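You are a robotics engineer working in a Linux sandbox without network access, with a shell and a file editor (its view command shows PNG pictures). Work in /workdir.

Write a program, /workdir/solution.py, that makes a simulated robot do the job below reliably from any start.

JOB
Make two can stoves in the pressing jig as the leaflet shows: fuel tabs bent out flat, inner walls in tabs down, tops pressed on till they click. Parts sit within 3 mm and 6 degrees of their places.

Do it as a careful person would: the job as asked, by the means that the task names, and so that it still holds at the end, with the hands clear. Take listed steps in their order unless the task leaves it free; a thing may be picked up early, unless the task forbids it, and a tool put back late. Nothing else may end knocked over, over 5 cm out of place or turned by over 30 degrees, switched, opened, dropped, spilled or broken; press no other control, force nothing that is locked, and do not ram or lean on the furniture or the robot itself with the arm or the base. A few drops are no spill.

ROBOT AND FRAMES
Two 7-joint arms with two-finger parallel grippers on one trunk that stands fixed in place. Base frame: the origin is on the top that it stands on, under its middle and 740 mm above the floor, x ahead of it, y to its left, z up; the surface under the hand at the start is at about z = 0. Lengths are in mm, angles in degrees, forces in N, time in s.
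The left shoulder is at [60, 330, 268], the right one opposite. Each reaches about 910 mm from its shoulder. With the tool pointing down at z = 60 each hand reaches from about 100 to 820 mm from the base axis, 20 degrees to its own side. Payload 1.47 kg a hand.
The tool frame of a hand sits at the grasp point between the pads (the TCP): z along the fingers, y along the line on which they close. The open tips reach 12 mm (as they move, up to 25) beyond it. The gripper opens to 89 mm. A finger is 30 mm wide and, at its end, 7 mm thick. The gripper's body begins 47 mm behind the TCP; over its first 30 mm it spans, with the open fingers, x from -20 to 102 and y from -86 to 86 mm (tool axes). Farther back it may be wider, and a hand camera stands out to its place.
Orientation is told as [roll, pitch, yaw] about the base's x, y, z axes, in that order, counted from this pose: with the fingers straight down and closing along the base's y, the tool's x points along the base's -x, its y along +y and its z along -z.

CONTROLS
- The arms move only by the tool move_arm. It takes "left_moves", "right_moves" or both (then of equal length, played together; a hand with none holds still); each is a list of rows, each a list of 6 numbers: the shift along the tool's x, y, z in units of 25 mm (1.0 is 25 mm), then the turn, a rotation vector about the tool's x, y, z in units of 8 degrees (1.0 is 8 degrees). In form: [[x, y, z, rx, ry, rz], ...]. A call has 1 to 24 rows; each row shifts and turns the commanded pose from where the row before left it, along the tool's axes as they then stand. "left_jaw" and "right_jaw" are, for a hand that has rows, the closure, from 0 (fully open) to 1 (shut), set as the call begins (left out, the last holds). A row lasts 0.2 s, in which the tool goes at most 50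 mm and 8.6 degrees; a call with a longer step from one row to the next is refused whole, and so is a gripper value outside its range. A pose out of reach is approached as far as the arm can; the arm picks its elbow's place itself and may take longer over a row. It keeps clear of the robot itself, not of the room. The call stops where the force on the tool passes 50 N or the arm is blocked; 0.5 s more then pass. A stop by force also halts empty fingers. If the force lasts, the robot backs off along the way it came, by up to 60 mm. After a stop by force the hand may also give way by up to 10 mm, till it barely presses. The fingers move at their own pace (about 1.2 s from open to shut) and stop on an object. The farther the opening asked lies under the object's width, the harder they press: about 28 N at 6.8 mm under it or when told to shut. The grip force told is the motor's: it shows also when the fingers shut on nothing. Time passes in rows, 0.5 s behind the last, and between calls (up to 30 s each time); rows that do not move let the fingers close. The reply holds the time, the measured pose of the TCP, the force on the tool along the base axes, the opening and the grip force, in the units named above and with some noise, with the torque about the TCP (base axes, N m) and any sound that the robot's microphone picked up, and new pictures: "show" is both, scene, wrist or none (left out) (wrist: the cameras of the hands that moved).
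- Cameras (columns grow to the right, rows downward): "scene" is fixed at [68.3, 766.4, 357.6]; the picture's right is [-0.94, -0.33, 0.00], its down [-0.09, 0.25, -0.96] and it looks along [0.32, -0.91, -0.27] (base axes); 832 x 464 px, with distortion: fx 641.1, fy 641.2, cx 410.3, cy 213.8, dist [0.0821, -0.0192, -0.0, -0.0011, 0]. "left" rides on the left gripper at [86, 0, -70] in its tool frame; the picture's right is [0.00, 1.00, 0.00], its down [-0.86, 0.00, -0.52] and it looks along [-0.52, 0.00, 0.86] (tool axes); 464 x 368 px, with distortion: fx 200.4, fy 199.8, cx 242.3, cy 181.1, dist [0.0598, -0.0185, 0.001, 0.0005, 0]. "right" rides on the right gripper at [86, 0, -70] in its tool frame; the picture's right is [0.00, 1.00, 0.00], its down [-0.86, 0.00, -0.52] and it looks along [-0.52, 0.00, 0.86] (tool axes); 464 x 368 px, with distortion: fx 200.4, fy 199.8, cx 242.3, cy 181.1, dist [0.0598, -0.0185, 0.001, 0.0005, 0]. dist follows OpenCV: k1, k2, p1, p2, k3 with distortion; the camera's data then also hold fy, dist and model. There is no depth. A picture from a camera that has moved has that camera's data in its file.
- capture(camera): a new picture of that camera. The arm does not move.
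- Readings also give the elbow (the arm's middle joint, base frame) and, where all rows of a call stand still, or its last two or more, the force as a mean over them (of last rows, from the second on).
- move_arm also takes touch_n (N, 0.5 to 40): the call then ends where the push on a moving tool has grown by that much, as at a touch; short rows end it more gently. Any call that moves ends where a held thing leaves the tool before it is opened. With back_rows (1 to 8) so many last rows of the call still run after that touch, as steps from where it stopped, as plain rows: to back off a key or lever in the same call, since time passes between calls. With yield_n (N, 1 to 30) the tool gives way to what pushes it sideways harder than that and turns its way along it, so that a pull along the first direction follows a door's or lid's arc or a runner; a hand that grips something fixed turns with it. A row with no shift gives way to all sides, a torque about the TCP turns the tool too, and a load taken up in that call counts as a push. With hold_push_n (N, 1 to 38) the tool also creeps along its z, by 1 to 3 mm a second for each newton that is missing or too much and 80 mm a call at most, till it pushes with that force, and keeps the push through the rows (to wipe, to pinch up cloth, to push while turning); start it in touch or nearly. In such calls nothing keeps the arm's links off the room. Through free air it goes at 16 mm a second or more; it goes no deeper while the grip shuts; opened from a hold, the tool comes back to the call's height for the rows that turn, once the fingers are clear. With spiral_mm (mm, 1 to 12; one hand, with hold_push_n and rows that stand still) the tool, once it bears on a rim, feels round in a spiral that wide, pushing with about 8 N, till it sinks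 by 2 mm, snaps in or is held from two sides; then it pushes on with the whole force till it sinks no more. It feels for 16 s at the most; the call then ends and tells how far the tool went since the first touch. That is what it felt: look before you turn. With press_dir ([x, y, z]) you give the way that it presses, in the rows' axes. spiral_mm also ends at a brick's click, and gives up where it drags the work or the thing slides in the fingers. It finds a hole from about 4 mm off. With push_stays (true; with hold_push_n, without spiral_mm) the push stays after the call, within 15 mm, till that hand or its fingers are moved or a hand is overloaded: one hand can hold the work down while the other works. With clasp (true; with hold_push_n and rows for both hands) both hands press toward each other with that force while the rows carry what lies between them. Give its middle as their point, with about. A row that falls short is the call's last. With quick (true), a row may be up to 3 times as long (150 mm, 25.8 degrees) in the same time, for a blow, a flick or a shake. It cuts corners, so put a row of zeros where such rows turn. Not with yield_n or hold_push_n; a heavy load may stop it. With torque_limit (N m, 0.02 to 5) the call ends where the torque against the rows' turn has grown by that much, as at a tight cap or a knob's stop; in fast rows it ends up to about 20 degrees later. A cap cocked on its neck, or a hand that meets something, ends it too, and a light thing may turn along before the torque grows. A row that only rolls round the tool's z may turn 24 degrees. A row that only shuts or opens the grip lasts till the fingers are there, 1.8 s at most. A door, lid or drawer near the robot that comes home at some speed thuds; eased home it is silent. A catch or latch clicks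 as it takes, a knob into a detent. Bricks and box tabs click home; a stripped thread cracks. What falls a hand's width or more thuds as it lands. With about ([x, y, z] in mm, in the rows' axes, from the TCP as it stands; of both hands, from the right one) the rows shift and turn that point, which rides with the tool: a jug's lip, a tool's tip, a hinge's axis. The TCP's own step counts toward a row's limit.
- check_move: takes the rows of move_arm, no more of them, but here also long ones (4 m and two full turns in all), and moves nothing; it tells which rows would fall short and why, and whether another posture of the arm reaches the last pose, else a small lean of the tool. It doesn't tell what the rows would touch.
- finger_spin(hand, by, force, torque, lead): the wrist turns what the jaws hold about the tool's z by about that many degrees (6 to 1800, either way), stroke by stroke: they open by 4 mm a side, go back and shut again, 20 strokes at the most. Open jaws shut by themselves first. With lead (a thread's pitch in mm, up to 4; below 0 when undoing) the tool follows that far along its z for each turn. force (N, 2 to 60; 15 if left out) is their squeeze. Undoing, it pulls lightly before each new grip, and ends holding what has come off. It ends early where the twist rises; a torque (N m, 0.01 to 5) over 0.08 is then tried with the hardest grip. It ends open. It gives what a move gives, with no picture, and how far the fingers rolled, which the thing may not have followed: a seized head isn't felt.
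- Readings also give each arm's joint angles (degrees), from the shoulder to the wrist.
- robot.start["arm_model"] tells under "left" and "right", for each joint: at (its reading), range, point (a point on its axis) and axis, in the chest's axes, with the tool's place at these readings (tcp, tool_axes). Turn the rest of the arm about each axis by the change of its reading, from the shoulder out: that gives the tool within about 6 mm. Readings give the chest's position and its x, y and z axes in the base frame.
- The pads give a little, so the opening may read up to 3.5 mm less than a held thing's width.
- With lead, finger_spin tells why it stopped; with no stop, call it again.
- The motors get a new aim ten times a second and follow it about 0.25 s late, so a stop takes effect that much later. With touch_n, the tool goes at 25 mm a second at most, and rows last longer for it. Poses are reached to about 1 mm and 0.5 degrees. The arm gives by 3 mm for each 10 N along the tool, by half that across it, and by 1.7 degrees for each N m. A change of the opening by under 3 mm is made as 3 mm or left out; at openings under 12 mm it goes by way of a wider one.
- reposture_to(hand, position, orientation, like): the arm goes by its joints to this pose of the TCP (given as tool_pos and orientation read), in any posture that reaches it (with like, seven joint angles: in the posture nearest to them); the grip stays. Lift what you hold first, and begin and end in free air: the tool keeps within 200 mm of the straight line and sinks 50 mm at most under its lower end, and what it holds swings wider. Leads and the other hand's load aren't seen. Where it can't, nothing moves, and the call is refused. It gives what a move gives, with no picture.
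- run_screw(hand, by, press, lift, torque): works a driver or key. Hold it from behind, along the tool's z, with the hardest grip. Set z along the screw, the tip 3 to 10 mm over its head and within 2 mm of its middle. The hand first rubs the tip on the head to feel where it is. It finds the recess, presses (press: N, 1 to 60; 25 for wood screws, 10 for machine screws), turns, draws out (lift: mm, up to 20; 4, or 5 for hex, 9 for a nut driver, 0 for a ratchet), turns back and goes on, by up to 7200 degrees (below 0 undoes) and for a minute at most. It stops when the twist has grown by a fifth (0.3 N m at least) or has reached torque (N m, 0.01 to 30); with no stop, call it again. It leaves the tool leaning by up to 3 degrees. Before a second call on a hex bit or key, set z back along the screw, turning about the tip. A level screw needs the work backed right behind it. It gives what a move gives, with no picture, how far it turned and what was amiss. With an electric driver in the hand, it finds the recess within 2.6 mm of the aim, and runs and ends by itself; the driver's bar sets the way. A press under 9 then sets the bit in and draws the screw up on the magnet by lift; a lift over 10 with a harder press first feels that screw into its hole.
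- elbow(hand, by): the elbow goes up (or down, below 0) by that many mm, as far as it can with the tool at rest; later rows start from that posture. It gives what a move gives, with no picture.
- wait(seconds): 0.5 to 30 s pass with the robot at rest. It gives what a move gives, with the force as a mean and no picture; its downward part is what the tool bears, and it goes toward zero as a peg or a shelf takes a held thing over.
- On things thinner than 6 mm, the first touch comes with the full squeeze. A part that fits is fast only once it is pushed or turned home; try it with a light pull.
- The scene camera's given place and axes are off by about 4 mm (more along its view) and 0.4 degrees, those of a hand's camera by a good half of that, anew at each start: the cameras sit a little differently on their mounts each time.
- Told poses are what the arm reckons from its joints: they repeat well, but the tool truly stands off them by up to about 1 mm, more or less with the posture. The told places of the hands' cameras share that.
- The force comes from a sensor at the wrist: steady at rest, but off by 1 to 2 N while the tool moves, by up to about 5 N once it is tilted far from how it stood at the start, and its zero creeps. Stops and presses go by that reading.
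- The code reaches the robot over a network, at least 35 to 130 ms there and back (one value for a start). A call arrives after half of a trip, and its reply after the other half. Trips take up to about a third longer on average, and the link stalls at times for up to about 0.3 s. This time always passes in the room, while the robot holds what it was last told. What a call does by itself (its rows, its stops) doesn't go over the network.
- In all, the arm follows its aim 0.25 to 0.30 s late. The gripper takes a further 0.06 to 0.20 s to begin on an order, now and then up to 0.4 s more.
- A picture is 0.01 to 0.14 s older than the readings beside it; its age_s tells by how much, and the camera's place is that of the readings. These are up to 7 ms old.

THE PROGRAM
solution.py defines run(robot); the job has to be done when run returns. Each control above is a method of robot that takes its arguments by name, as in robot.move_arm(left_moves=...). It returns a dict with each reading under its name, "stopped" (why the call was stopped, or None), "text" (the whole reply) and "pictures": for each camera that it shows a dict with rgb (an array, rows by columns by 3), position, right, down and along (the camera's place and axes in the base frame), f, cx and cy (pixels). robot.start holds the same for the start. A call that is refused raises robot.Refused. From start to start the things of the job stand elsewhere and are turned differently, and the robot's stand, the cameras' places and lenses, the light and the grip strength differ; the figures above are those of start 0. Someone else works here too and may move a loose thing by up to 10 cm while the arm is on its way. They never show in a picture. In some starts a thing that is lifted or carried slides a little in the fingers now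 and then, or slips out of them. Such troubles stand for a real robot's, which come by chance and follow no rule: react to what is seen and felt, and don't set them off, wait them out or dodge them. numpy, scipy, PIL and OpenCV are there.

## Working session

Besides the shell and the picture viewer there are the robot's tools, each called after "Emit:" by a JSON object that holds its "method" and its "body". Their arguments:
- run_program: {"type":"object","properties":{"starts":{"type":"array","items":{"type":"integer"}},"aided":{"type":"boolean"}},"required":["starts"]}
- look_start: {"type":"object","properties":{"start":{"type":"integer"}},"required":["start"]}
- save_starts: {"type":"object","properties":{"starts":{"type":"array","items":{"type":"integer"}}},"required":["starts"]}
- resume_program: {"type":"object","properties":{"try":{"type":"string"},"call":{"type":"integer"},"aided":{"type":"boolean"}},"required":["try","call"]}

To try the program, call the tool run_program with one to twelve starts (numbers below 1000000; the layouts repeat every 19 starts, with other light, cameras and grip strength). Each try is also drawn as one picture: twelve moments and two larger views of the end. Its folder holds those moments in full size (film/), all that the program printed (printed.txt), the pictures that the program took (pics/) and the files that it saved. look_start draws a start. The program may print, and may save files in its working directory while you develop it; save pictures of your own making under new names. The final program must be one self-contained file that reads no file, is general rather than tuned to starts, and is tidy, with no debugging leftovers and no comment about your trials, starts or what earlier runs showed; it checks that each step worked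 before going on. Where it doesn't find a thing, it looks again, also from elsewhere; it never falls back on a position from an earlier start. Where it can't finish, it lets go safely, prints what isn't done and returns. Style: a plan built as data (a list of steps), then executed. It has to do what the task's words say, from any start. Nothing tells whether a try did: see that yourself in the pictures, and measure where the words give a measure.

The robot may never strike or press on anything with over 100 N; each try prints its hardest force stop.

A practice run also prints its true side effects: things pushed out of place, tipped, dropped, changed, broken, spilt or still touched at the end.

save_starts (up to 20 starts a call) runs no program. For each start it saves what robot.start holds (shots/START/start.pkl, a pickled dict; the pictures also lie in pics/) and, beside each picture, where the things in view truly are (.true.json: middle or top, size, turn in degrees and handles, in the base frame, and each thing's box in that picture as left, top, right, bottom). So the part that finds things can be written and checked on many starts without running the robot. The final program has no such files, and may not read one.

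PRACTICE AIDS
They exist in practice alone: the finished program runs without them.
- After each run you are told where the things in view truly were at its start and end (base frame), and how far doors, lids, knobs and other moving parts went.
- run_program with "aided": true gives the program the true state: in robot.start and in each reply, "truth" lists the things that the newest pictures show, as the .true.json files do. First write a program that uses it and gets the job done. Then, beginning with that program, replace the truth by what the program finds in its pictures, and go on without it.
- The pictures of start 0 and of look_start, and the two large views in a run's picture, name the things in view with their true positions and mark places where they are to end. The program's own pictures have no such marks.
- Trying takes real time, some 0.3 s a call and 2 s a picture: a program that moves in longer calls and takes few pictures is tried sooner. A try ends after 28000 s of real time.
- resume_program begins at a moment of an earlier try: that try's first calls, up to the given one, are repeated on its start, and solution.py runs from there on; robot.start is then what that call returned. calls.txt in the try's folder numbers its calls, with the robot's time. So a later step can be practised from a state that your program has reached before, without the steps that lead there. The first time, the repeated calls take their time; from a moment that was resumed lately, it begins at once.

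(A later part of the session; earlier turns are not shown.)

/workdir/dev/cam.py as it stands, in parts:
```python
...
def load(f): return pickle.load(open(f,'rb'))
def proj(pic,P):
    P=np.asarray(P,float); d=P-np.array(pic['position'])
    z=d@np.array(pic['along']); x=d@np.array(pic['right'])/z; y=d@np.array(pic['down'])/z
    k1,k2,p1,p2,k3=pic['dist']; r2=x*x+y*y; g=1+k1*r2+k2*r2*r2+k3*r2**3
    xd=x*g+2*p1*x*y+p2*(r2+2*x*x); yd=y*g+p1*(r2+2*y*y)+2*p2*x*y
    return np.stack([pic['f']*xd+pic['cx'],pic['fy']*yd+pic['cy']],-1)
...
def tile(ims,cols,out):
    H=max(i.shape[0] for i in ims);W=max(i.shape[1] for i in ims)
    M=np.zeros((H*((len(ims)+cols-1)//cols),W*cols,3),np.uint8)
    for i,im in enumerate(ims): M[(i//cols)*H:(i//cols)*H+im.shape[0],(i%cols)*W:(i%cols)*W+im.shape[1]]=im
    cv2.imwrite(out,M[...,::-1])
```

Emit:
{"method": "run_program", "body": {"starts": [0,2,5,10,11,12,13,16], "aided": true}}

```text
start 0: the program ran to its end; ended at 219 s after 156 calls; force stops 0; side effects: none; picture: runs/026_start0/film.png
truly, at the start (base frame, mm): green can bottom middle [449.0, -75.0, 23.0], turned -59.0 degrees; green inner wall middle [201.0, 151.0, 27.0], turned -97.0 degrees; yellow can bottom middle [443.0, 27.0, 23.0], turned 94.0 degrees; yellow inner wall middle [170.0, -256.0, 23.0], turned 69.0 degrees; green can top middle [352.0, 288.0, 27.0], turned -124.0 degrees; yellow can top middle [335.0, -355.0, 27.0], turned -90.0 degrees; pressing jig middle [335.0, -55.0, 24.0], turned -90.0 degrees; stove making board middle [335.0, -55.0, 15.0], turned -90.0 degrees; stove leaflet middle [610.0, -55.0, 133.0], turned -90.0 degrees; three dot green fuel tab middle [206.0, 130.0, 42.0], turned to 25.0 degrees (shut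 0.0, open 90.0); checked dish towel middle [636.0, 402.0, 24.0], its own corners [[645.0, 270.0, 1.0], [587.0, 369.0, 1.0], [707.0, 518.0, 1.0], [688.0, 362.0, 14.0]], 19% lying open
truly, at the end (base frame, mm): green can bottom middle [442.0, -45.0, 23.0], turned -58.0 degrees; green inner wall middle [201.0, 151.0, 27.0], turned -97.0 degrees; yellow can bottom middle [443.0, 27.0, 23.0], turned 94.0 degrees; yellow inner wall middle [170.0, -256.0, 23.0], turned 69.0 degrees; green can top middle [352.0, 288.0, 27.0], turned -124.0 degrees; yellow can top middle [335.0, -355.0, 27.0], turned -90.0 degrees; green camp t-shirt middle [596.0, -485.0, 35.0], its own corners (two of the hem, then the upper outer ends) [[677.0, -489.0, 2.0], [601.0, -508.0, 1.0], [580.0, -386.0, 1.0], [657.0, -558.0, 3.0]], the middle of its top edge [504.0, -432.0, 2.0], 17% lying open; checked dish towel middle [636.0, 402.0, 24.0], its own corners [[645.0, 270.0, 1.0], [587.0, 369.0, 1.0], [707.0, 518.0, 1.0], [688.0, 362.0, 14.0]], 19% lying open
truly, parts that move: three dot green fuel tab turns from 0 (shut) to 90 (open) degrees: 25 at the start, 25 to 25 on the way, 25 at the end; two dot green fuel tab turns from 0 (shut) to 90 (open) degrees: 25 at the start, 25 to 25 on the way, 25 at the end; two dot yellow fuel tab turns from 0 (shut) to 90 (open) degrees: 25 at the start, 25 to 25 on the way, 25 at the end; one dot yellow fuel tab turns from 0 (shut) to 90 (open) degrees: 25 at the start, 25 to 25 on the way, 25 at the end; one dot green fuel tab turns from 0 (shut) to 90 (open) degrees: 25 at the start, 25 to 25 on the way, 25 at the end; three dot yellow fuel tab turns from 0 (shut) to 90 (open) degrees: 25 at the start, 25 to 25 on the way, 25 at the end
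green can bottom right [192, 197]
green inner wall left [167, 227]
yellow can bottom left [215, 86]
yellow inner wall right [122, 86]
green can top left [316, 244]
yellow can top right [168, 293]
218.5 5.91389043

start 2: the program ran to its end; ended at 238 s after 164 calls; force stops 0; side effects: none; picture: runs/026_start2/film.png
truly, at the start (base frame, mm): green can bottom middle [440.0, -101.0, 23.0], turned -13.0 degrees; green inner wall middle [199.0, 26.0, 27.0], turned 81.0 degrees; yellow can bottom middle [444.0, 5.0, 23.0], turned -169.0 degrees; yellow inner wall middle [194.0, -329.0, 27.0], turned -177.0 degrees; green can top middle [319.0, 274.0, 18.0], turned -155.0 degrees; yellow can top middle [335.0, -455.0, 27.0], turned -90.0 degrees; stove leaflet middle [604.0, -136.0, 133.0], turned -92.0 degrees; pressing jig middle [335.0, -155.0, 24.0], turned -90.0 degrees; stove making board middle [335.0, -155.0, 15.0], turned -90.0 degrees; two dot green fuel tab middle [220.0, 20.0, 42.0], turned to 25.0 degrees (shut 0.0, open 90.0); checked dish towel middle [636.0, 302.0, 24.0], its own corners [[645.0, 170.0, 1.0], [587.0, 269.0, 1.0], [707.0, 418.0, 1.0], [688.0, 262.0, 14.0]], 19% lying open
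truly, at the end (base frame, mm): green can bottom middle [440.0, -101.0, 23.0], turned -13.0 degrees; green inner wall middle [199.0, 26.0, 27.0], turned 81.0 degrees; yellow can bottom middle [444.0, 5.0, 23.0], turned -169.0 degrees; yellow inner wall middle [194.0, -329.0, 27.0], turned -177.0 degrees; green can top middle [319.0, 274.0, 18.0], turned -155.0 degrees; yellow can top middle [335.0, -455.0, 27.0], turned -90.0 degrees; three dot yellow fuel tab middle [174.0, -338.0, 42.0], turned to 25.0 degrees (shut 0.0, open 90.0); green camp t-shirt middle [596.0, -585.0, 35.0], its own corners (two of the hem, then the upper outer ends) [[677.0, -589.0, 2.0], [601.0, -608.0, 1.0], [580.0, -486.0, 1.0], [657.0, -658.0, 3.0]], the middle of its top edge [504.0, -532.0, 2.0], 17% lying open; pressing jig middle [335.0, -155.0, 24.0], turned -90.0 degrees
truly, parts that move: two dot green fuel tab turns from 0 (shut) to 90 (open) degrees: 25 at the start, 25 to 25 on the way, 25 at the end; one dot green fuel tab turns from 0 (shut) to 90 (open) degrees: 25 at the start, 25 to 25 on the way, 25 at the end; three dot green fuel tab turns from 0 (shut) to 90 (open) degrees: 25 at the start, 25 to 25 on the way, 25 at the end; two dot yellow fuel tab turns from 0 (shut) to 90 (open) degrees: 25 at the start, 25 to 25 on the way, 25 at the end; three dot yellow fuel tab turns from 0 (shut) to 90 (open) degrees: 25 at the start, 25 to 25 on the way, 25 at the end; one dot yellow fuel tab turns from 0 (shut) to 90 (open) degrees: 25 at the start, 25 to 25 on the way, 25 at the end
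green can bottom right [184, 196]
green inner wall left [148, 250]
yellow can bottom left [240, 148]
yellow inner wall right [97, 98]
green can top left [251, 229]
yellow can top right [71, 324]
237.9 6.022072964

start 5: the program ran to its end; ended at 206 s after 157 calls; force stops 0; side effects: none; picture: runs/026_start5/film.png
truly, at the start (base frame, mm): green can bottom middle [398.0, -53.0, 23.0], turned 162.0 degrees; green inner wall middle [150.0, 186.0, 27.0], turned -72.0 degrees; yellow can bottom middle [319.0, 171.0, 23.0], turned -14.0 degrees; yellow inner wall middle [125.0, -198.0, 24.0], turned 132.0 degrees; green can top middle [264.0, 321.0, 27.0], turned 37.0 degrees; yellow can top middle [285.0, -305.0, 27.0], turned -90.0 degrees; stove leaflet middle [555.0, -37.0, 133.0], turned -88.0 degrees; pressing jig middle [285.0, -5.0, 24.0], turned -90.0 degrees; stove making board middle [285.0, -5.0, 15.0], turned -90.0 degrees; three dot green fuel tab middle [164.0, 169.0, 42.0], turned to 25.0 degrees (shut 0.0, open 90.0); checked dish towel middle [586.0, 452.0, 24.0], its own corners [[595.0, 320.0, 1.0], [537.0, 419.0, 1.0], [657.0, 568.0, 1.0], [638.0, 411.0, 14.0]], 19% lying open; one dot yellow fuel tab middle [122.0, -220.0, 39.0], turned to 25.0 degrees (shut 0.0, open 90.0)
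truly, at the end (base frame, mm): green can bottom middle [398.0, -53.0, 23.0], turned 162.0 degrees; green inner wall middle [150.0, 186.0, 27.0], turned -72.0 degrees; yellow inner wall middle [125.0, -198.0, 24.0], turned 132.0 degrees; green can top middle [264.0, 321.0, 27.0], turned 37.0 degrees; yellow can top middle [285.0, -305.0, 27.0], turned -90.0 degrees; green camp t-shirt middle [546.0, -435.0, 35.0], its own corners (two of the hem, then the upper outer ends) [[627.0, -439.0, 2.0], [551.0, -458.0, 1.0], [530.0, -336.0, 1.0], [607.0, -508.0, 3.0]], the middle of its top edge [454.0, -383.0, 2.0], 17% lying open; checked dish towel middle [586.0, 452.0, 24.0], its own corners [[595.0, 320.0, 1.0], [537.0, 419.0, 1.0], [657.0, 568.0, 1.0], [638.0, 411.0, 14.0]], 19% lying open; one dot yellow fuel tab middle [122.0, -220.0, 39.0], turned to 25.0 degrees (shut 0.0, open 90.0)
truly, parts that move: three dot green fuel tab turns from 0 (shut) to 90 (open) degrees: 25 at the start, 25 to 25 on the way, 25 at the end; one dot yellow fuel tab turns from 0 (shut) to 90 (open) degrees: 25 at the start, 25 to 25 on the way, 25 at the end; two dot green fuel tab turns from 0 (shut) to 90 (open) degrees: 25 at the start, 25 to 25 on the way, 25 at the end; three dot yellow fuel tab turns from 0 (shut) to 90 (open) degrees: 25 at the start, 25 to 25 on the way, 25 at the end; one dot green fuel tab turns from 0 (shut) to 90 (open) degrees: 25 at the start, 25 to 25 on the way, 25 at the end; two dot yellow fuel tab turns from 0 (shut) to 90 (open) degrees: 25 at the start, 25 to 25 on the way, 25 at the end
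green can bottom right [203, 208]
green inner wall left [116, 128]
yellow can bottom left [226, 0]
yellow inner wall right [103, 91]
green can top left [201, 144]
yellow can top right [188, 233]
205.7 5.969326529

start 10: the program ran to its end; ended at 237 s after 173 calls; force stops 0; side effects: none; picture: runs/026_start10/film.png
truly, at the start (base frame, mm): green can bottom middle [329.0, -285.0, 23.0], turned -141.0 degrees; green inner wall middle [125.0, 84.0, 24.0], turned 61.0 degrees; yellow can bottom middle [380.0, 111.0, 23.0], turned 70.0 degrees; yellow inner wall middle [215.0, -295.0, 27.0], turned 90.0 degrees; green can top middle [261.0, 289.0, 22.0], turned -129.0 degrees; yellow can top middle [285.0, -405.0, 27.0], turned -90.0 degrees; pressing jig middle [285.0, -105.0, 24.0], turned -90.0 degrees; stove leaflet middle [564.0, -177.0, 133.0], turned -91.0 degrees; stove making board middle [285.0, -105.0, 15.0], turned -90.0 degrees; one dot yellow fuel tab middle [201.0, -312.0, 42.0], turned to 25.0 degrees (shut 0.0, open 90.0); checked dish towel middle [586.0, 352.0, 24.0], its own corners [[595.0, 220.0, 1.0], [537.0, 319.0, 1.0], [657.0, 468.0, 1.0], [639.0, 311.0, 14.0]], 19% lying open
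truly, at the end (base frame, mm): green can bottom middle [329.0, -285.0, 23.0], turned -141.0 degrees; green inner wall middle [125.0, 84.0, 24.0], turned 61.0 degrees; yellow can bottom middle [380.0, 111.0, 23.0], turned 70.0 degrees; yellow inner wall middle [215.0, -295.0, 27.0], turned 90.0 degrees; green can top middle [261.0, 289.0, 22.0], turned -129.0 degrees; yellow can top middle [285.0, -405.0, 27.0], turned -90.0 degrees; green camp t-shirt middle [546.0, -535.0, 35.0], its own corners (two of the hem, then the upper outer ends) [[627.0, -540.0, 2.0], [551.0, -558.0, 1.0], [530.0, -436.0, 1.0], [607.0, -608.0, 3.0]], the middle of its top edge [454.0, -483.0, 2.0], 17% lying open; cooker leaflet middle [479.0, 805.0, 243.0], turned -90.0 degrees; checked dish towel middle [586.0, 352.0, 24.0], its own corners [[595.0, 220.0, 1.0], [537.0, 319.0, 1.0], [657.0, 468.0, 1.0], [639.0, 311.0, 14.0]], 19% lying open
truly, parts that move: one dot yellow fuel tab turns from 0 (shut) to 90 (open) degrees: 25 at the start, 25 to 25 on the way, 25 at the end; one dot green fuel tab turns from 0 (shut) to 90 (open) degrees: 25 at the start, 25 to 25 on the way, 25 at the end; two dot green fuel tab turns from 0 (shut) to 90 (open) degrees: 25 at the start, 25 to 25 on the way, 25 at the end; three dot green fuel tab turns from 0 (shut) to 90 (open) degrees: 25 at the start, 25 to 25 on the way, 25 at the end; two dot yellow fuel tab turns from 0 (shut) to 90 (open) degrees: 25 at the start, 25 to 25 on the way, 25 at the end; three dot yellow fuel tab turns from 0 (shut) to 90 (open) degrees: 25 at the start, 25 to 25 on the way, 25 at the end
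green can bottom right [149, 178]
green inner wall left [121, 152]
yellow can bottom left [272, 9]
yellow inner wall right [100, 94]
green can top left [198, 184]
yellow can top right [73, 221]
236.8 5.991153957

start 11: the program ran to its end; ended at 230 s after 170 calls; force stops 0; side effects: none; picture: runs/026_start11/film.png
truly, at the start (base frame, mm): green can bottom middle [395.0, -255.0, 23.0], turned -90.0 degrees; green inner wall middle [265.0, 135.0, 27.0], turned 90.0 degrees; yellow can bottom middle [351.0, 155.0, 23.0], turned -166.0 degrees; yellow inner wall middle [188.0, -230.0, 27.0], turned 61.0 degrees; green can top middle [338.0, 329.0, 24.0], turned -96.0 degrees; yellow can top middle [315.0, -235.0, 27.0], turned 69.0 degrees; stove leaflet middle [608.0, -60.0, 133.0], turned -91.0 degrees; pressing jig middle [335.0, -55.0, 24.0], turned -90.0 degrees; stove making board middle [335.0, -55.0, 15.0], turned -90.0 degrees; two dot green fuel tab middle [287.0, 132.0, 42.0], turned to 25.0 degrees (shut 0.0, open 90.0); one dot green fuel tab middle [251.0, 118.0, 42.0], turned to 25.0 degrees (shut 0.0, open 90.0); checked dish towel middle [636.0, 402.0, 24.0], its own corners [[645.0, 270.0, 1.0], [587.0, 369.0, 1.0], [707.0, 518.0, 1.0], [689.0, 361.0, 14.0]], 19% lying open
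truly, at the end (base frame, mm): green inner wall middle [265.0, 135.0, 27.0], turned 90.0 degrees; yellow can bottom middle [351.0, 155.0, 23.0], turned -166.0 degrees; green can top middle [338.0, 329.0, 24.0], turned -96.0 degrees; yellow can top middle [330.0, -330.0, 27.0], turned 68.0 degrees; green camp t-shirt middle [596.0, -485.0, 35.0], its own corners (two of the hem, then the upper outer ends) [[677.0, -490.0, 2.0], [601.0, -508.0, 1.0], [580.0, -386.0, 1.0], [657.0, -558.0, 3.0]], the middle of its top edge [504.0, -433.0, 2.0], 17% lying open; checked dish towel middle [636.0, 402.0, 24.0], its own corners [[645.0, 270.0, 1.0], [587.0, 369.0, 1.0], [707.0, 518.0, 1.0], [689.0, 361.0, 14.0]], 19% lying open
truly, parts that move: two dot green fuel tab turns from 0 (shut) to 90 (open) degrees: 25 at the start, 25 to 25 on the way, 25 at the end; one dot green fuel tab turns from 0 (shut) to 90 (open) degrees: 25 at the start, 25 to 25 on the way, 25 at the end; three dot green fuel tab turns from 0 (shut) to 90 (open) degrees: 25 at the start, 25 to 25 on the way, 25 at the end; one dot yellow fuel tab turns from 0 (shut) to 90 (open) degrees: 25 at the start, 25 to 25 on the way, 25 at the end; three dot yellow fuel tab turns from 0 (shut) to 90 (open) degrees: 25 at the start, 25 to 25 on the way, 25 at the end; two dot yellow fuel tab turns from 0 (shut) to 90 (open) degrees: 25 at the start, 25 to 25 on the way, 25 at the end
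green can bottom right [167, 223]
green inner wall left [218, 251]
yellow can bottom left [261, 23]
yellow inner wall right [159, 127]
green can top left [266, 172]
yellow can top right [140, 233]
230.2 5.985302215

start 12: the program ran to its end; ended at 228 s after 175 calls; force stops 0; side effects: none; picture: runs/026_start12/film.png
truly, at the start (base frame, mm): green can bottom middle [331.0, -137.0, 23.0], turned 175.0 degrees; green inner wall middle [214.0, 222.0, 27.0], turned -21.0 degrees; yellow can bottom middle [436.0, 86.0, 23.0], turned 85.0 degrees; yellow inner wall middle [226.0, -138.0, 27.0], turned 169.0 degrees; green can top middle [300.0, 364.0, 27.0], turned -32.0 degrees; yellow can top middle [335.0, -255.0, 27.0], turned -90.0 degrees; stove leaflet middle [609.0, 14.0, 133.0], turned -89.0 degrees; pressing jig middle [335.0, 45.0, 24.0], turned -90.0 degrees; stove making board middle [335.0, 45.0, 15.0], turned -90.0 degrees; checked dish towel middle [636.0, 502.0, 24.0], its own corners [[645.0, 370.0, 1.0], [587.0, 469.0, 1.0], [707.0, 618.0, 1.0], [689.0, 461.0, 14.0]], 19% lying open; green camp t-shirt middle [596.0, -385.0, 35.0], its own corners (two of the hem, then the upper outer ends) [[677.0, -390.0, 2.0], [601.0, -408.0, 1.0], [580.0, -286.0, 1.0], [657.0, -458.0, 3.0]], the middle of its top edge [504.0, -333.0, 2.0], 17% lying open
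truly, at the end (base frame, mm): green can bottom middle [331.0, -137.0, 23.0], turned 175.0 degrees; green inner wall middle [214.0, 222.0, 27.0], turned -21.0 degrees; yellow can bottom middle [436.0, 86.0, 23.0], turned 85.0 degrees; yellow inner wall middle [226.0, -138.0, 27.0], turned 169.0 degrees; green can top middle [300.0, 364.0, 27.0], turned -32.0 degrees; yellow can top middle [238.0, -271.0, 27.0], turned -91.0 degrees; green camp t-shirt middle [596.0, -385.0, 35.0], its own corners (two of the hem, then the upper outer ends) [[677.0, -390.0, 2.0], [601.0, -408.0, 1.0], [580.0, -286.0, 1.0], [657.0, -458.0, 3.0]], the middle of its top edge [504.0, -333.0, 2.0], 17% lying open; checked dish towel middle [636.0, 502.0, 24.0], its own corners [[645.0, 370.0, 1.0], [587.0, 469.0, 1.0], [707.0, 618.0, 1.0], [689.0, 461.0, 14.0]], 19% lying open
truly, parts that move: one dot green fuel tab turns from 0 (shut) to 90 (open) degrees: 25 at the start, 25 to 25 on the way, 25 at the end; two dot green fuel tab turns from 0 (shut) to 90 (open) degrees: 25 at the start, 25 to 25 on the way, 25 at the end; two dot yellow fuel tab turns from 0 (shut) to 90 (open) degrees: 25 at the start, 25 to 25 on the way, 25 at the end; one dot yellow fuel tab turns from 0 (shut) to 90 (open) degrees: 25 at the start, 25 to 25 on the way, 25 at the end; three dot yellow fuel tab turns from 0 (shut) to 90 (open) degrees: 25 at the start, 25 to 25 on the way, 25 at the end; three dot green fuel tab turns from 0 (shut) to 90 (open) degrees: 25 at the start, 25 to 25 on the way, 25 at the end
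green can bottom right [241, 224]
green inner wall left [127, 172]
yellow can bottom left [222, 71]
yellow inner wall right [202, 171]
green can top left [254, 146]
yellow can top right [157, 168]
228.4 5.989468651

start 13: the program ran to its end; ended at 205 s after 153 calls; force stops 0; side effects: none; picture: runs/026_start13/film.png
truly, at the start (base frame, mm): green can bottom middle [436.0, -218.0, 23.0], turned 87.0 degrees; green inner wall middle [228.0, 99.0, 27.0], turned 26.0 degrees; yellow can bottom middle [358.0, 88.0, 23.0], turned 139.0 degrees; yellow inner wall middle [265.0, -295.0, 27.0], turned 90.0 degrees; green can top middle [362.0, 285.0, 23.0], turned -173.0 degrees; yellow can top middle [335.0, -405.0, 27.0], turned -90.0 degrees; pressing jig middle [335.0, -105.0, 24.0], turned -90.0 degrees; three dot green fuel tab middle [243.0, 115.0, 42.0], turned to 25.0 degrees (shut 0.0, open 90.0); stove making board middle [335.0, -105.0, 15.0], turned -90.0 degrees; one dot green fuel tab middle [207.0, 104.0, 42.0], turned to 25.0 degrees (shut 0.0, open 90.0); one dot yellow fuel tab middle [252.0, -312.0, 42.0], turned to 25.0 degrees (shut 0.0, open 90.0); stove leaflet middle [610.0, -74.0, 133.0], turned -92.0 degrees; checked dish towel middle [636.0, 352.0, 24.0], its own corners [[645.0, 220.0, 1.0], [587.0, 319.0, 1.0], [707.0, 468.0, 1.0], [688.0, 312.0, 14.0]], 19% lying open
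truly, at the end (base frame, mm): green can bottom middle [436.0, -218.0, 23.0], turned 87.0 degrees; green inner wall middle [228.0, 99.0, 27.0], turned 26.0 degrees; yellow can bottom middle [358.0, 88.0, 23.0], turned 139.0 degrees; yellow inner wall middle [265.0, -295.0, 27.0], turned 90.0 degrees; green can top middle [362.0, 285.0, 23.0], turned -173.0 degrees; yellow can top middle [335.0, -405.0, 27.0], turned -90.0 degrees; cooker leaflet middle [528.0, 805.0, 243.0], turned -90.0 degrees; green camp t-shirt middle [596.0, -535.0, 35.0], its own corners (two of the hem, then the upper outer ends) [[677.0, -539.0, 2.0], [601.0, -558.0, 1.0], [580.0, -436.0, 1.0], [657.0, -608.0, 3.0]], the middle of its top edge [504.0, -482.0, 2.0], 17% lying open
truly, parts that move: three dot green fuel tab turns from 0 (shut) to 90 (open) degrees: 25 at the start, 25 to 25 on the way, 25 at the end; one dot green fuel tab turns from 0 (shut) to 90 (open) degrees: 25 at the start, 25 to 25 on the way, 25 at the end; one dot yellow fuel tab turns from 0 (shut) to 90 (open) degrees: 25 at the start, 25 to 25 on the way, 25 at the end; two dot green fuel tab turns from 0 (shut) to 90 (open) degrees: 25 at the start, 25 to 25 on the way, 25 at the end; two dot yellow fuel tab turns from 0 (shut) to 90 (open) degrees: 25 at the start, 25 to 25 on the way, 25 at the end; three dot yellow fuel tab turns from 0 (shut) to 90 (open) degrees: 25 at the start, 25 to 25 on the way, 25 at the end
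green can bottom right [159, 218]
green inner wall left [226, 256]
yellow can bottom left [297, 0]
yellow inner wall right [136, 153]
green can top left [292, 224]
yellow can top right [93, 290]
204.9 5.882807693

start 16: the program ran to its end; ended at 233 s after 177 calls; force stops 0; side effects: none; picture: runs/026_start16/film.png
truly, at the start (base frame, mm): green can bottom middle [446.0, -289.0, 23.0], turned -88.0 degrees; green inner wall middle [227.0, 47.0, 27.0], turned 28.0 degrees; yellow can bottom middle [440.0, -157.0, 23.0], turned 2.0 degrees; yellow inner wall middle [193.0, -338.0, 27.0], turned 63.0 degrees; green can top middle [315.0, 214.0, 27.0], turned 121.0 degrees; yellow can top middle [335.0, -455.0, 27.0], turned -90.0 degrees; two dot yellow fuel tab middle [211.0, -351.0, 42.0], turned to 25.0 degrees (shut 0.0, open 90.0); pressing jig middle [335.0, -155.0, 24.0], turned -90.0 degrees; stove leaflet middle [603.0, -102.0, 133.0], turned -90.0 degrees; stove making board middle [335.0, -155.0, 15.0], turned -90.0 degrees; two dot green fuel tab middle [234.0, 26.0, 42.0], turned to 25.0 degrees (shut 0.0, open 90.0)
truly, at the end (base frame, mm): green can bottom middle [446.0, -289.0, 23.0], turned -88.0 degrees; green inner wall middle [227.0, 47.0, 27.0], turned 28.0 degrees; yellow can bottom middle [440.0, -157.0, 23.0], turned 2.0 degrees; yellow inner wall middle [193.0, -338.0, 27.0], turned 63.0 degrees; green can top middle [315.0, 214.0, 27.0], turned 121.0 degrees; yellow can top middle [335.0, -455.0, 27.0], turned -90.0 degrees; two dot yellow fuel tab middle [211.0, -351.0, 42.0], turned to 25.0 degrees (shut 0.0, open 90.0); one dot yellow fuel tab middle [173.0, -347.0, 42.0], turned to 25.0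 degrees (shut 0.0, open 90.0); green camp t-shirt middle [596.0, -585.0, 35.0], its own corners (two of the hem, then the upper outer ends) [[677.0, -589.0, 2.0], [601.0, -608.0, 1.0], [580.0, -486.0, 1.0], [657.0, -658.0, 3.0]], the middle of its top edge [504.0, -532.0, 2.0], 17% lying open; pressing jig middle [335.0, -155.0, 24.0], turned -90.0 degrees
truly, parts that move: two dot yellow fuel tab turns from 0 (shut) to 90 (open) degrees: 25 at the start, 25 to 25 on the way, 25 at the end; two dot green fuel tab turns from 0 (shut) to 90 (open) degrees: 25 at the start, 25 to 25 on the way, 25 at the end; one dot green fuel tab turns from 0 (shut) to 90 (open) degrees: 25 at the start, 25 to 25 on the way, 25 at the end; three dot green fuel tab turns from 0 (shut) to 90 (open) degrees: 25 at the start, 25 to 25 on the way, 25 at the end; one dot yellow fuel tab turns from 0 (shut) to 90 (open) degrees: 25 at the start, 25 to 25 on the way, 25 at the end; three dot yellow fuel tab turns from 0 (shut) to 90 (open) degrees: 25 at the start, 25 to 25 on the way, 25 at the end
green can bottom right [112, 210]
green inner wall left [262, 281]
yellow can bottom right [181, 53]
yellow inner wall right [10, 96]
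green can top left [302, 319]
yellow can top right [69, 323]
232.8 6.225331791
```

```bash
cd /workdir/dev && cat > data.py <<'E'
import pickle,glob,numpy as np
def sets(pat='026'):
    for f in sorted(glob.glob(f'/workdir/runs/{pat}_start*/views.pkl'),key=lambda f:int(f.split('start')[1].split('/')[0])):
        yield int(f.split('start')[1].split('/')[0]),pickle.load(open(f,'rb'))
E
python3 - <<'E'
import cam,data,numpy as np,cv2
for kind,out in(('wall','t'),('can','t2')):
    ims=[]
    for n,d in data.sets():
        for v in d['views']:
            if kind in v['tag'] and (kind=='wall' or n in(0,5,10,13)):
                c=cam.proj(v['pic'],np.array(v['truth'][v['tag']]['centre']))
                im=cv2.getRectSubPix(v['pic']['rgb'],(130,130),tuple(map(float,c))); ims.append(cv2.resize(im,None,fx=1.6,fy=1.6,interpolation=cv2.INTER_CUBIC))
    cam.tile(ims,6 if kind=='wall' else 6,f'/workdir/pics/{out}.png')
E
```

```text
(no output)
```

View /workdir/pics/t.png

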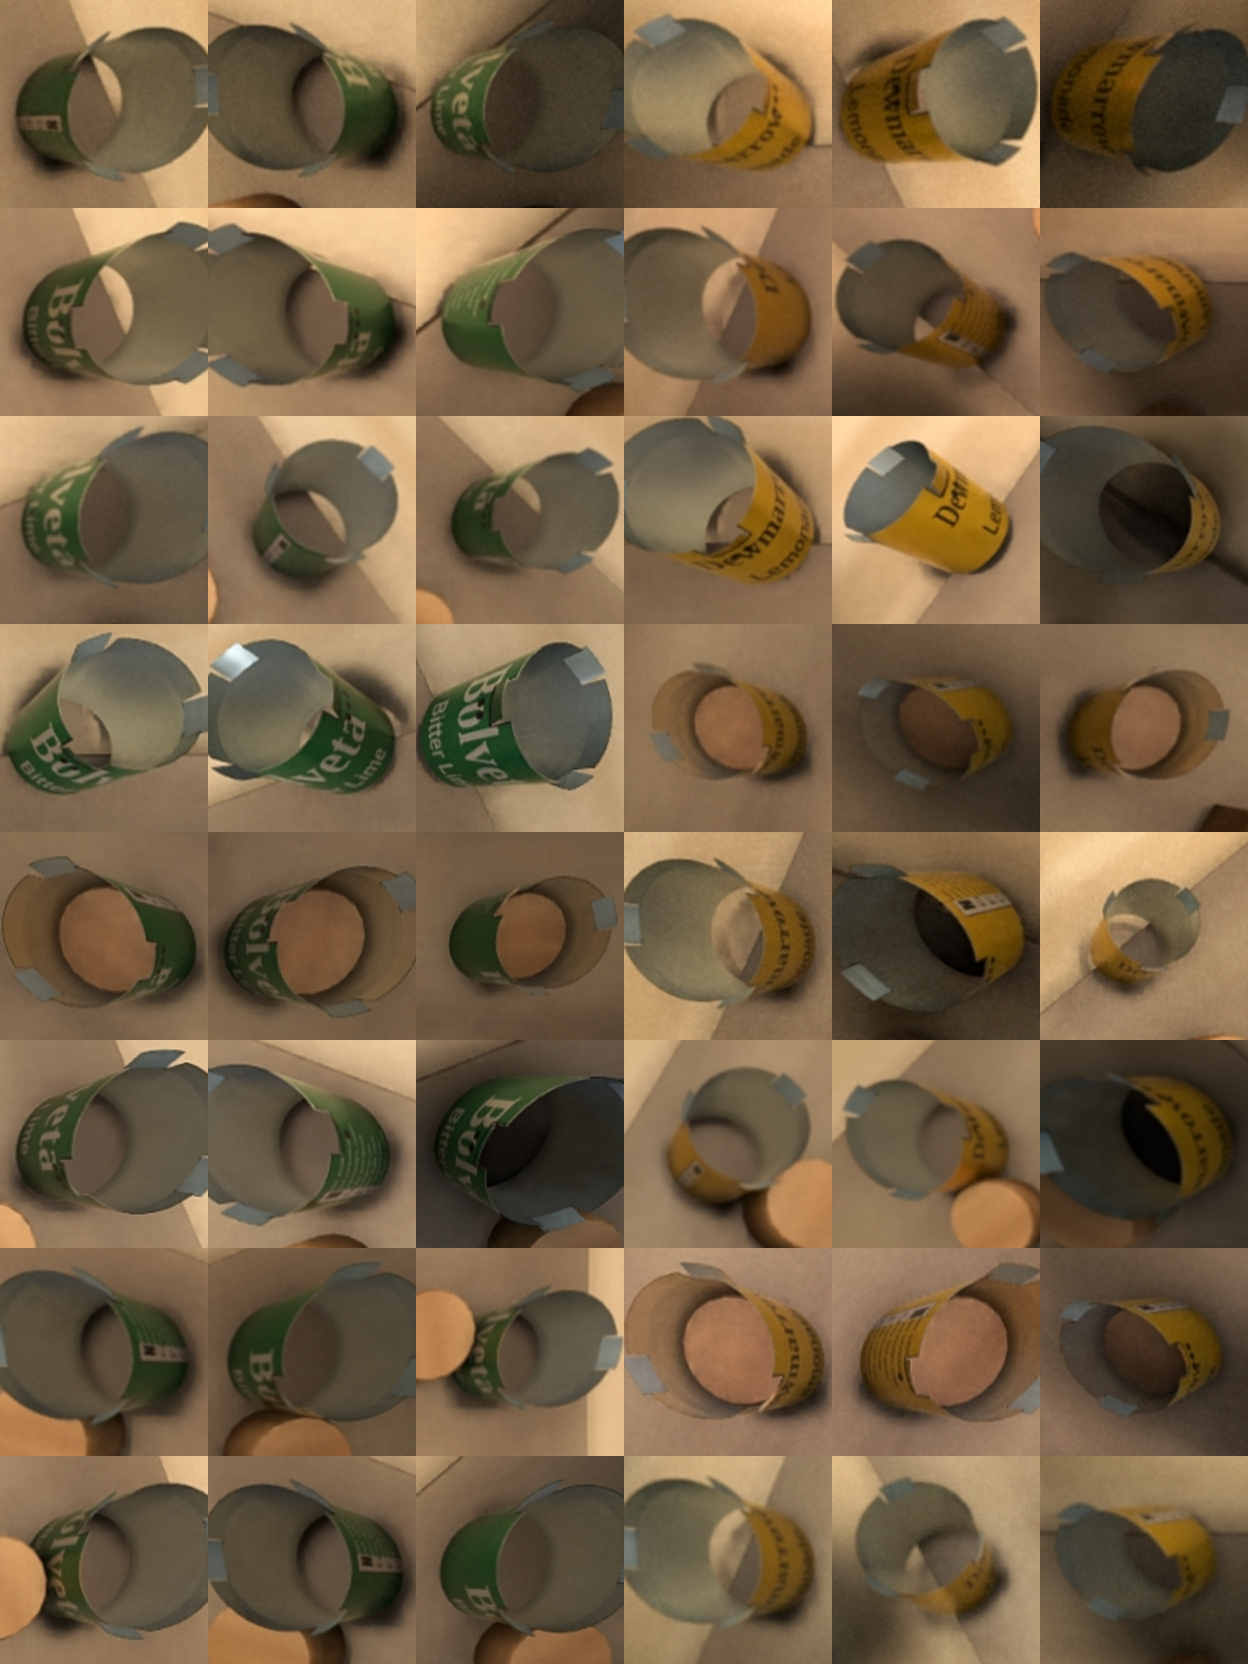

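View /workdir/pics/t2.png

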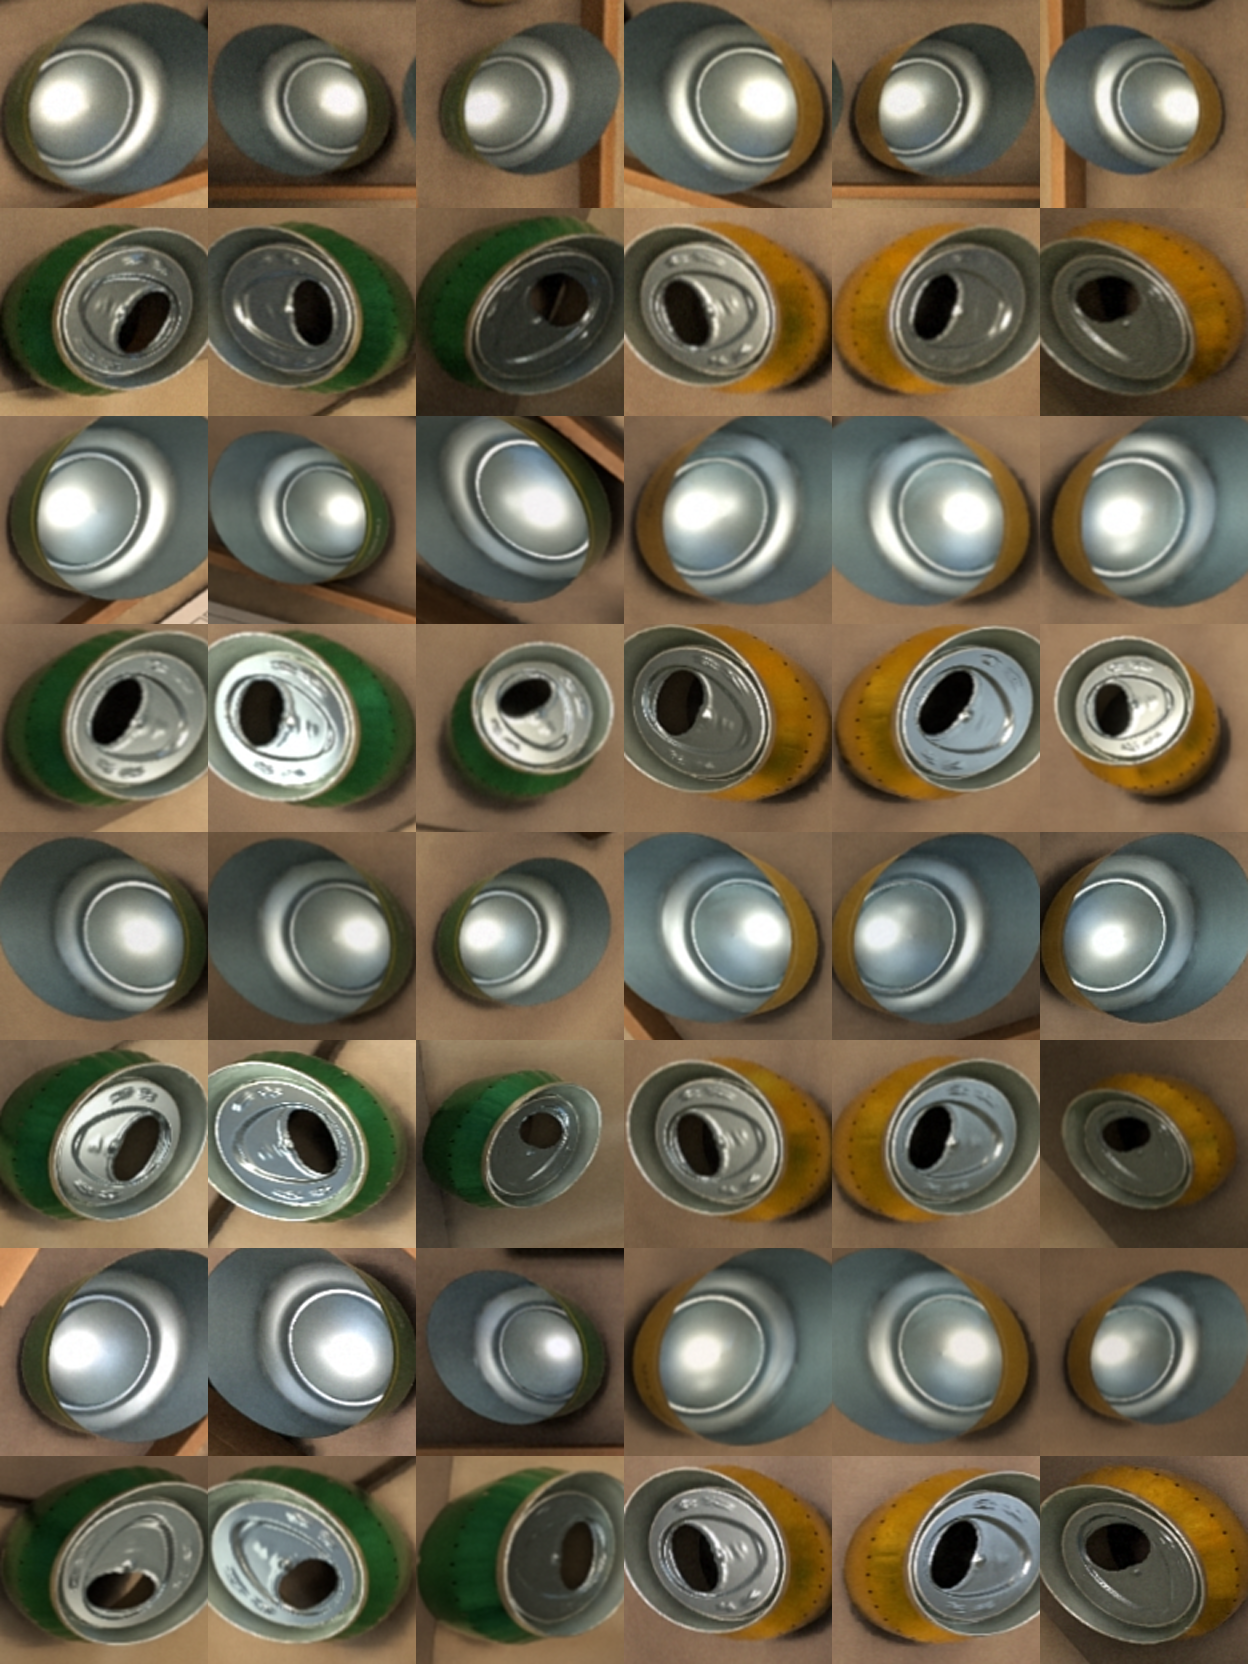

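```bash
cd /workdir/dev && python3 - <<'E'
import cam,data,numpy as np,cv2
def tint(rgb):
    L=np.log(cv2.GaussianBlur(rgb.astype(np.float32),(0,0),1.0)+6); return np.stack([L[...,0]-L[...,1],L[...,1]-L[...,2]],-1)
def S(T,pic,P):
    uv=cam.proj(pic,P).round().astype(int); ok=(uv[:,0]>0)&(uv[:,0]<463)&(uv[:,1]>0)&(uv[:,1]<210); return T[uv[ok,1],uv[ok,0]]
ims=[];col={'board':(150,120,90),'table':(255,255,200),'jig':(255,120,0),'glab':(0,255,128),'ylab':(255,255,128),'green':(0,160,0),'yellow':(220,200,0),'bmetal':(80,160,255),'tmetal':(200,200,200),'wmetal':(255,0,255)}
for n,d in data.sets():
  J=np.array(d['truth']['pressing jig']['centre'])*[1,1,0]
  for arm in('left','right'):
    vs=[v for v in d['views'] if v['arm']==arm]
    wood=np.median(np.concatenate([tint(v['pic']['rgb'])[:200].reshape(-1,2) for v in vs if v['tag']=='survey']),0)
    pts={k:[] for k in col}; rng=np.random.default_rng(0)
    for v in vs:
        T=tint(v['pic']['rgb'])-wood; pic=v['pic']; u=lambda a,b:rng.uniform(a,b,(40,3))
        if v['tag'] in('survey','jig'):
            pts['board'].append(S(T,pic,J+u([-140,-120,9],[-80,120,9]))); pts['table'].append(S(T,pic,J+u([-220,-120,0],[-170,120,0])))
            pts['jig'].append(S(T,pic,J+u([-30,-120,39],[50,120,39]))); pts['glab'].append(S(T,pic,J+u([-47,50,39],[-41,80,39]))); pts['ylab'].append(S(T,pic,J+u([-47,-80,39],[-41,-50,39])))
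        else:
            t=v['truth'][v['tag']]; 
            if t['tilt']>1: continue
            c=np.array(t['centre']); c[2]=t['foot_top_z'][0]; to=np.array(pic['position'])-c; a=np.arctan2(to[1],to[0])+rng.uniform(-.6,.6,60); k=v['tag'].split()[-1]
            r,h0,h1={'wall':(20.5,5,26),'top':(28,5,22),'bottom':(28.5,12,23)}[k]
            pts[v['tag'].split()[0]].append(S(T,pic,c+np.c_[r*np.cos(a),r*np.sin(a),rng.uniform(h0,h1,60)]))
            if k=='wall': P=c+np.c_[-r*np.cos(a),-r*np.sin(a),rng.uniform(15,30,60)]
            else: P=c+np.c_[rng.uniform(-14,14,(60,2)),np.full(60,27 if k=='bottom' else 35)]
            pts[k[0]+'metal'].append(S(T,pic,P))
    im=np.zeros((400,300,3),np.uint8); cv2.line(im,(200,0),(200,400),(60,60,60)); cv2.line(im,(0,280),(300,280),(60,60,60))
    for k,p in pts.items():
        if p:
            for a,b in np.concatenate(p): cv2.circle(im,(int(200+a*200),int(280-b*200)),1,col[k],-1)
    cv2.putText(im,f'{n} {arm} {wood.round(2)}',(2,12),0,.4,(255,255,255)); ims.append(im)
    print(n,arm,wood.round(2),{k:np.median(np.concatenate(p),0).round(2).tolist() for k,p in pts.items() if p and k in('board','jig','table')}.__repr__().replace('00000','')[:0])
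cam.tile(ims,6,'/workdir/pics/t.png')
E
```

```text
0 left [0.2  0.32] 
0 right [0.22 0.32] 
2 left [0.2 0.3] 
2 right [0.24 0.29] 
5 left [0.19 0.27] 
5 right [0.2  0.27] 
10 left [0.16 0.25] 
10 right [0.19 0.28] 
11 left [0.19 0.28] 
11 right [0.2 0.3] 
12 left [0.17 0.25] 
12 right [0.18 0.28] 
13 left [0.2  0.29] 
13 right [0.19 0.22] 
16 left [0.18 0.27] 
16 right [0.15 0.27] 
```

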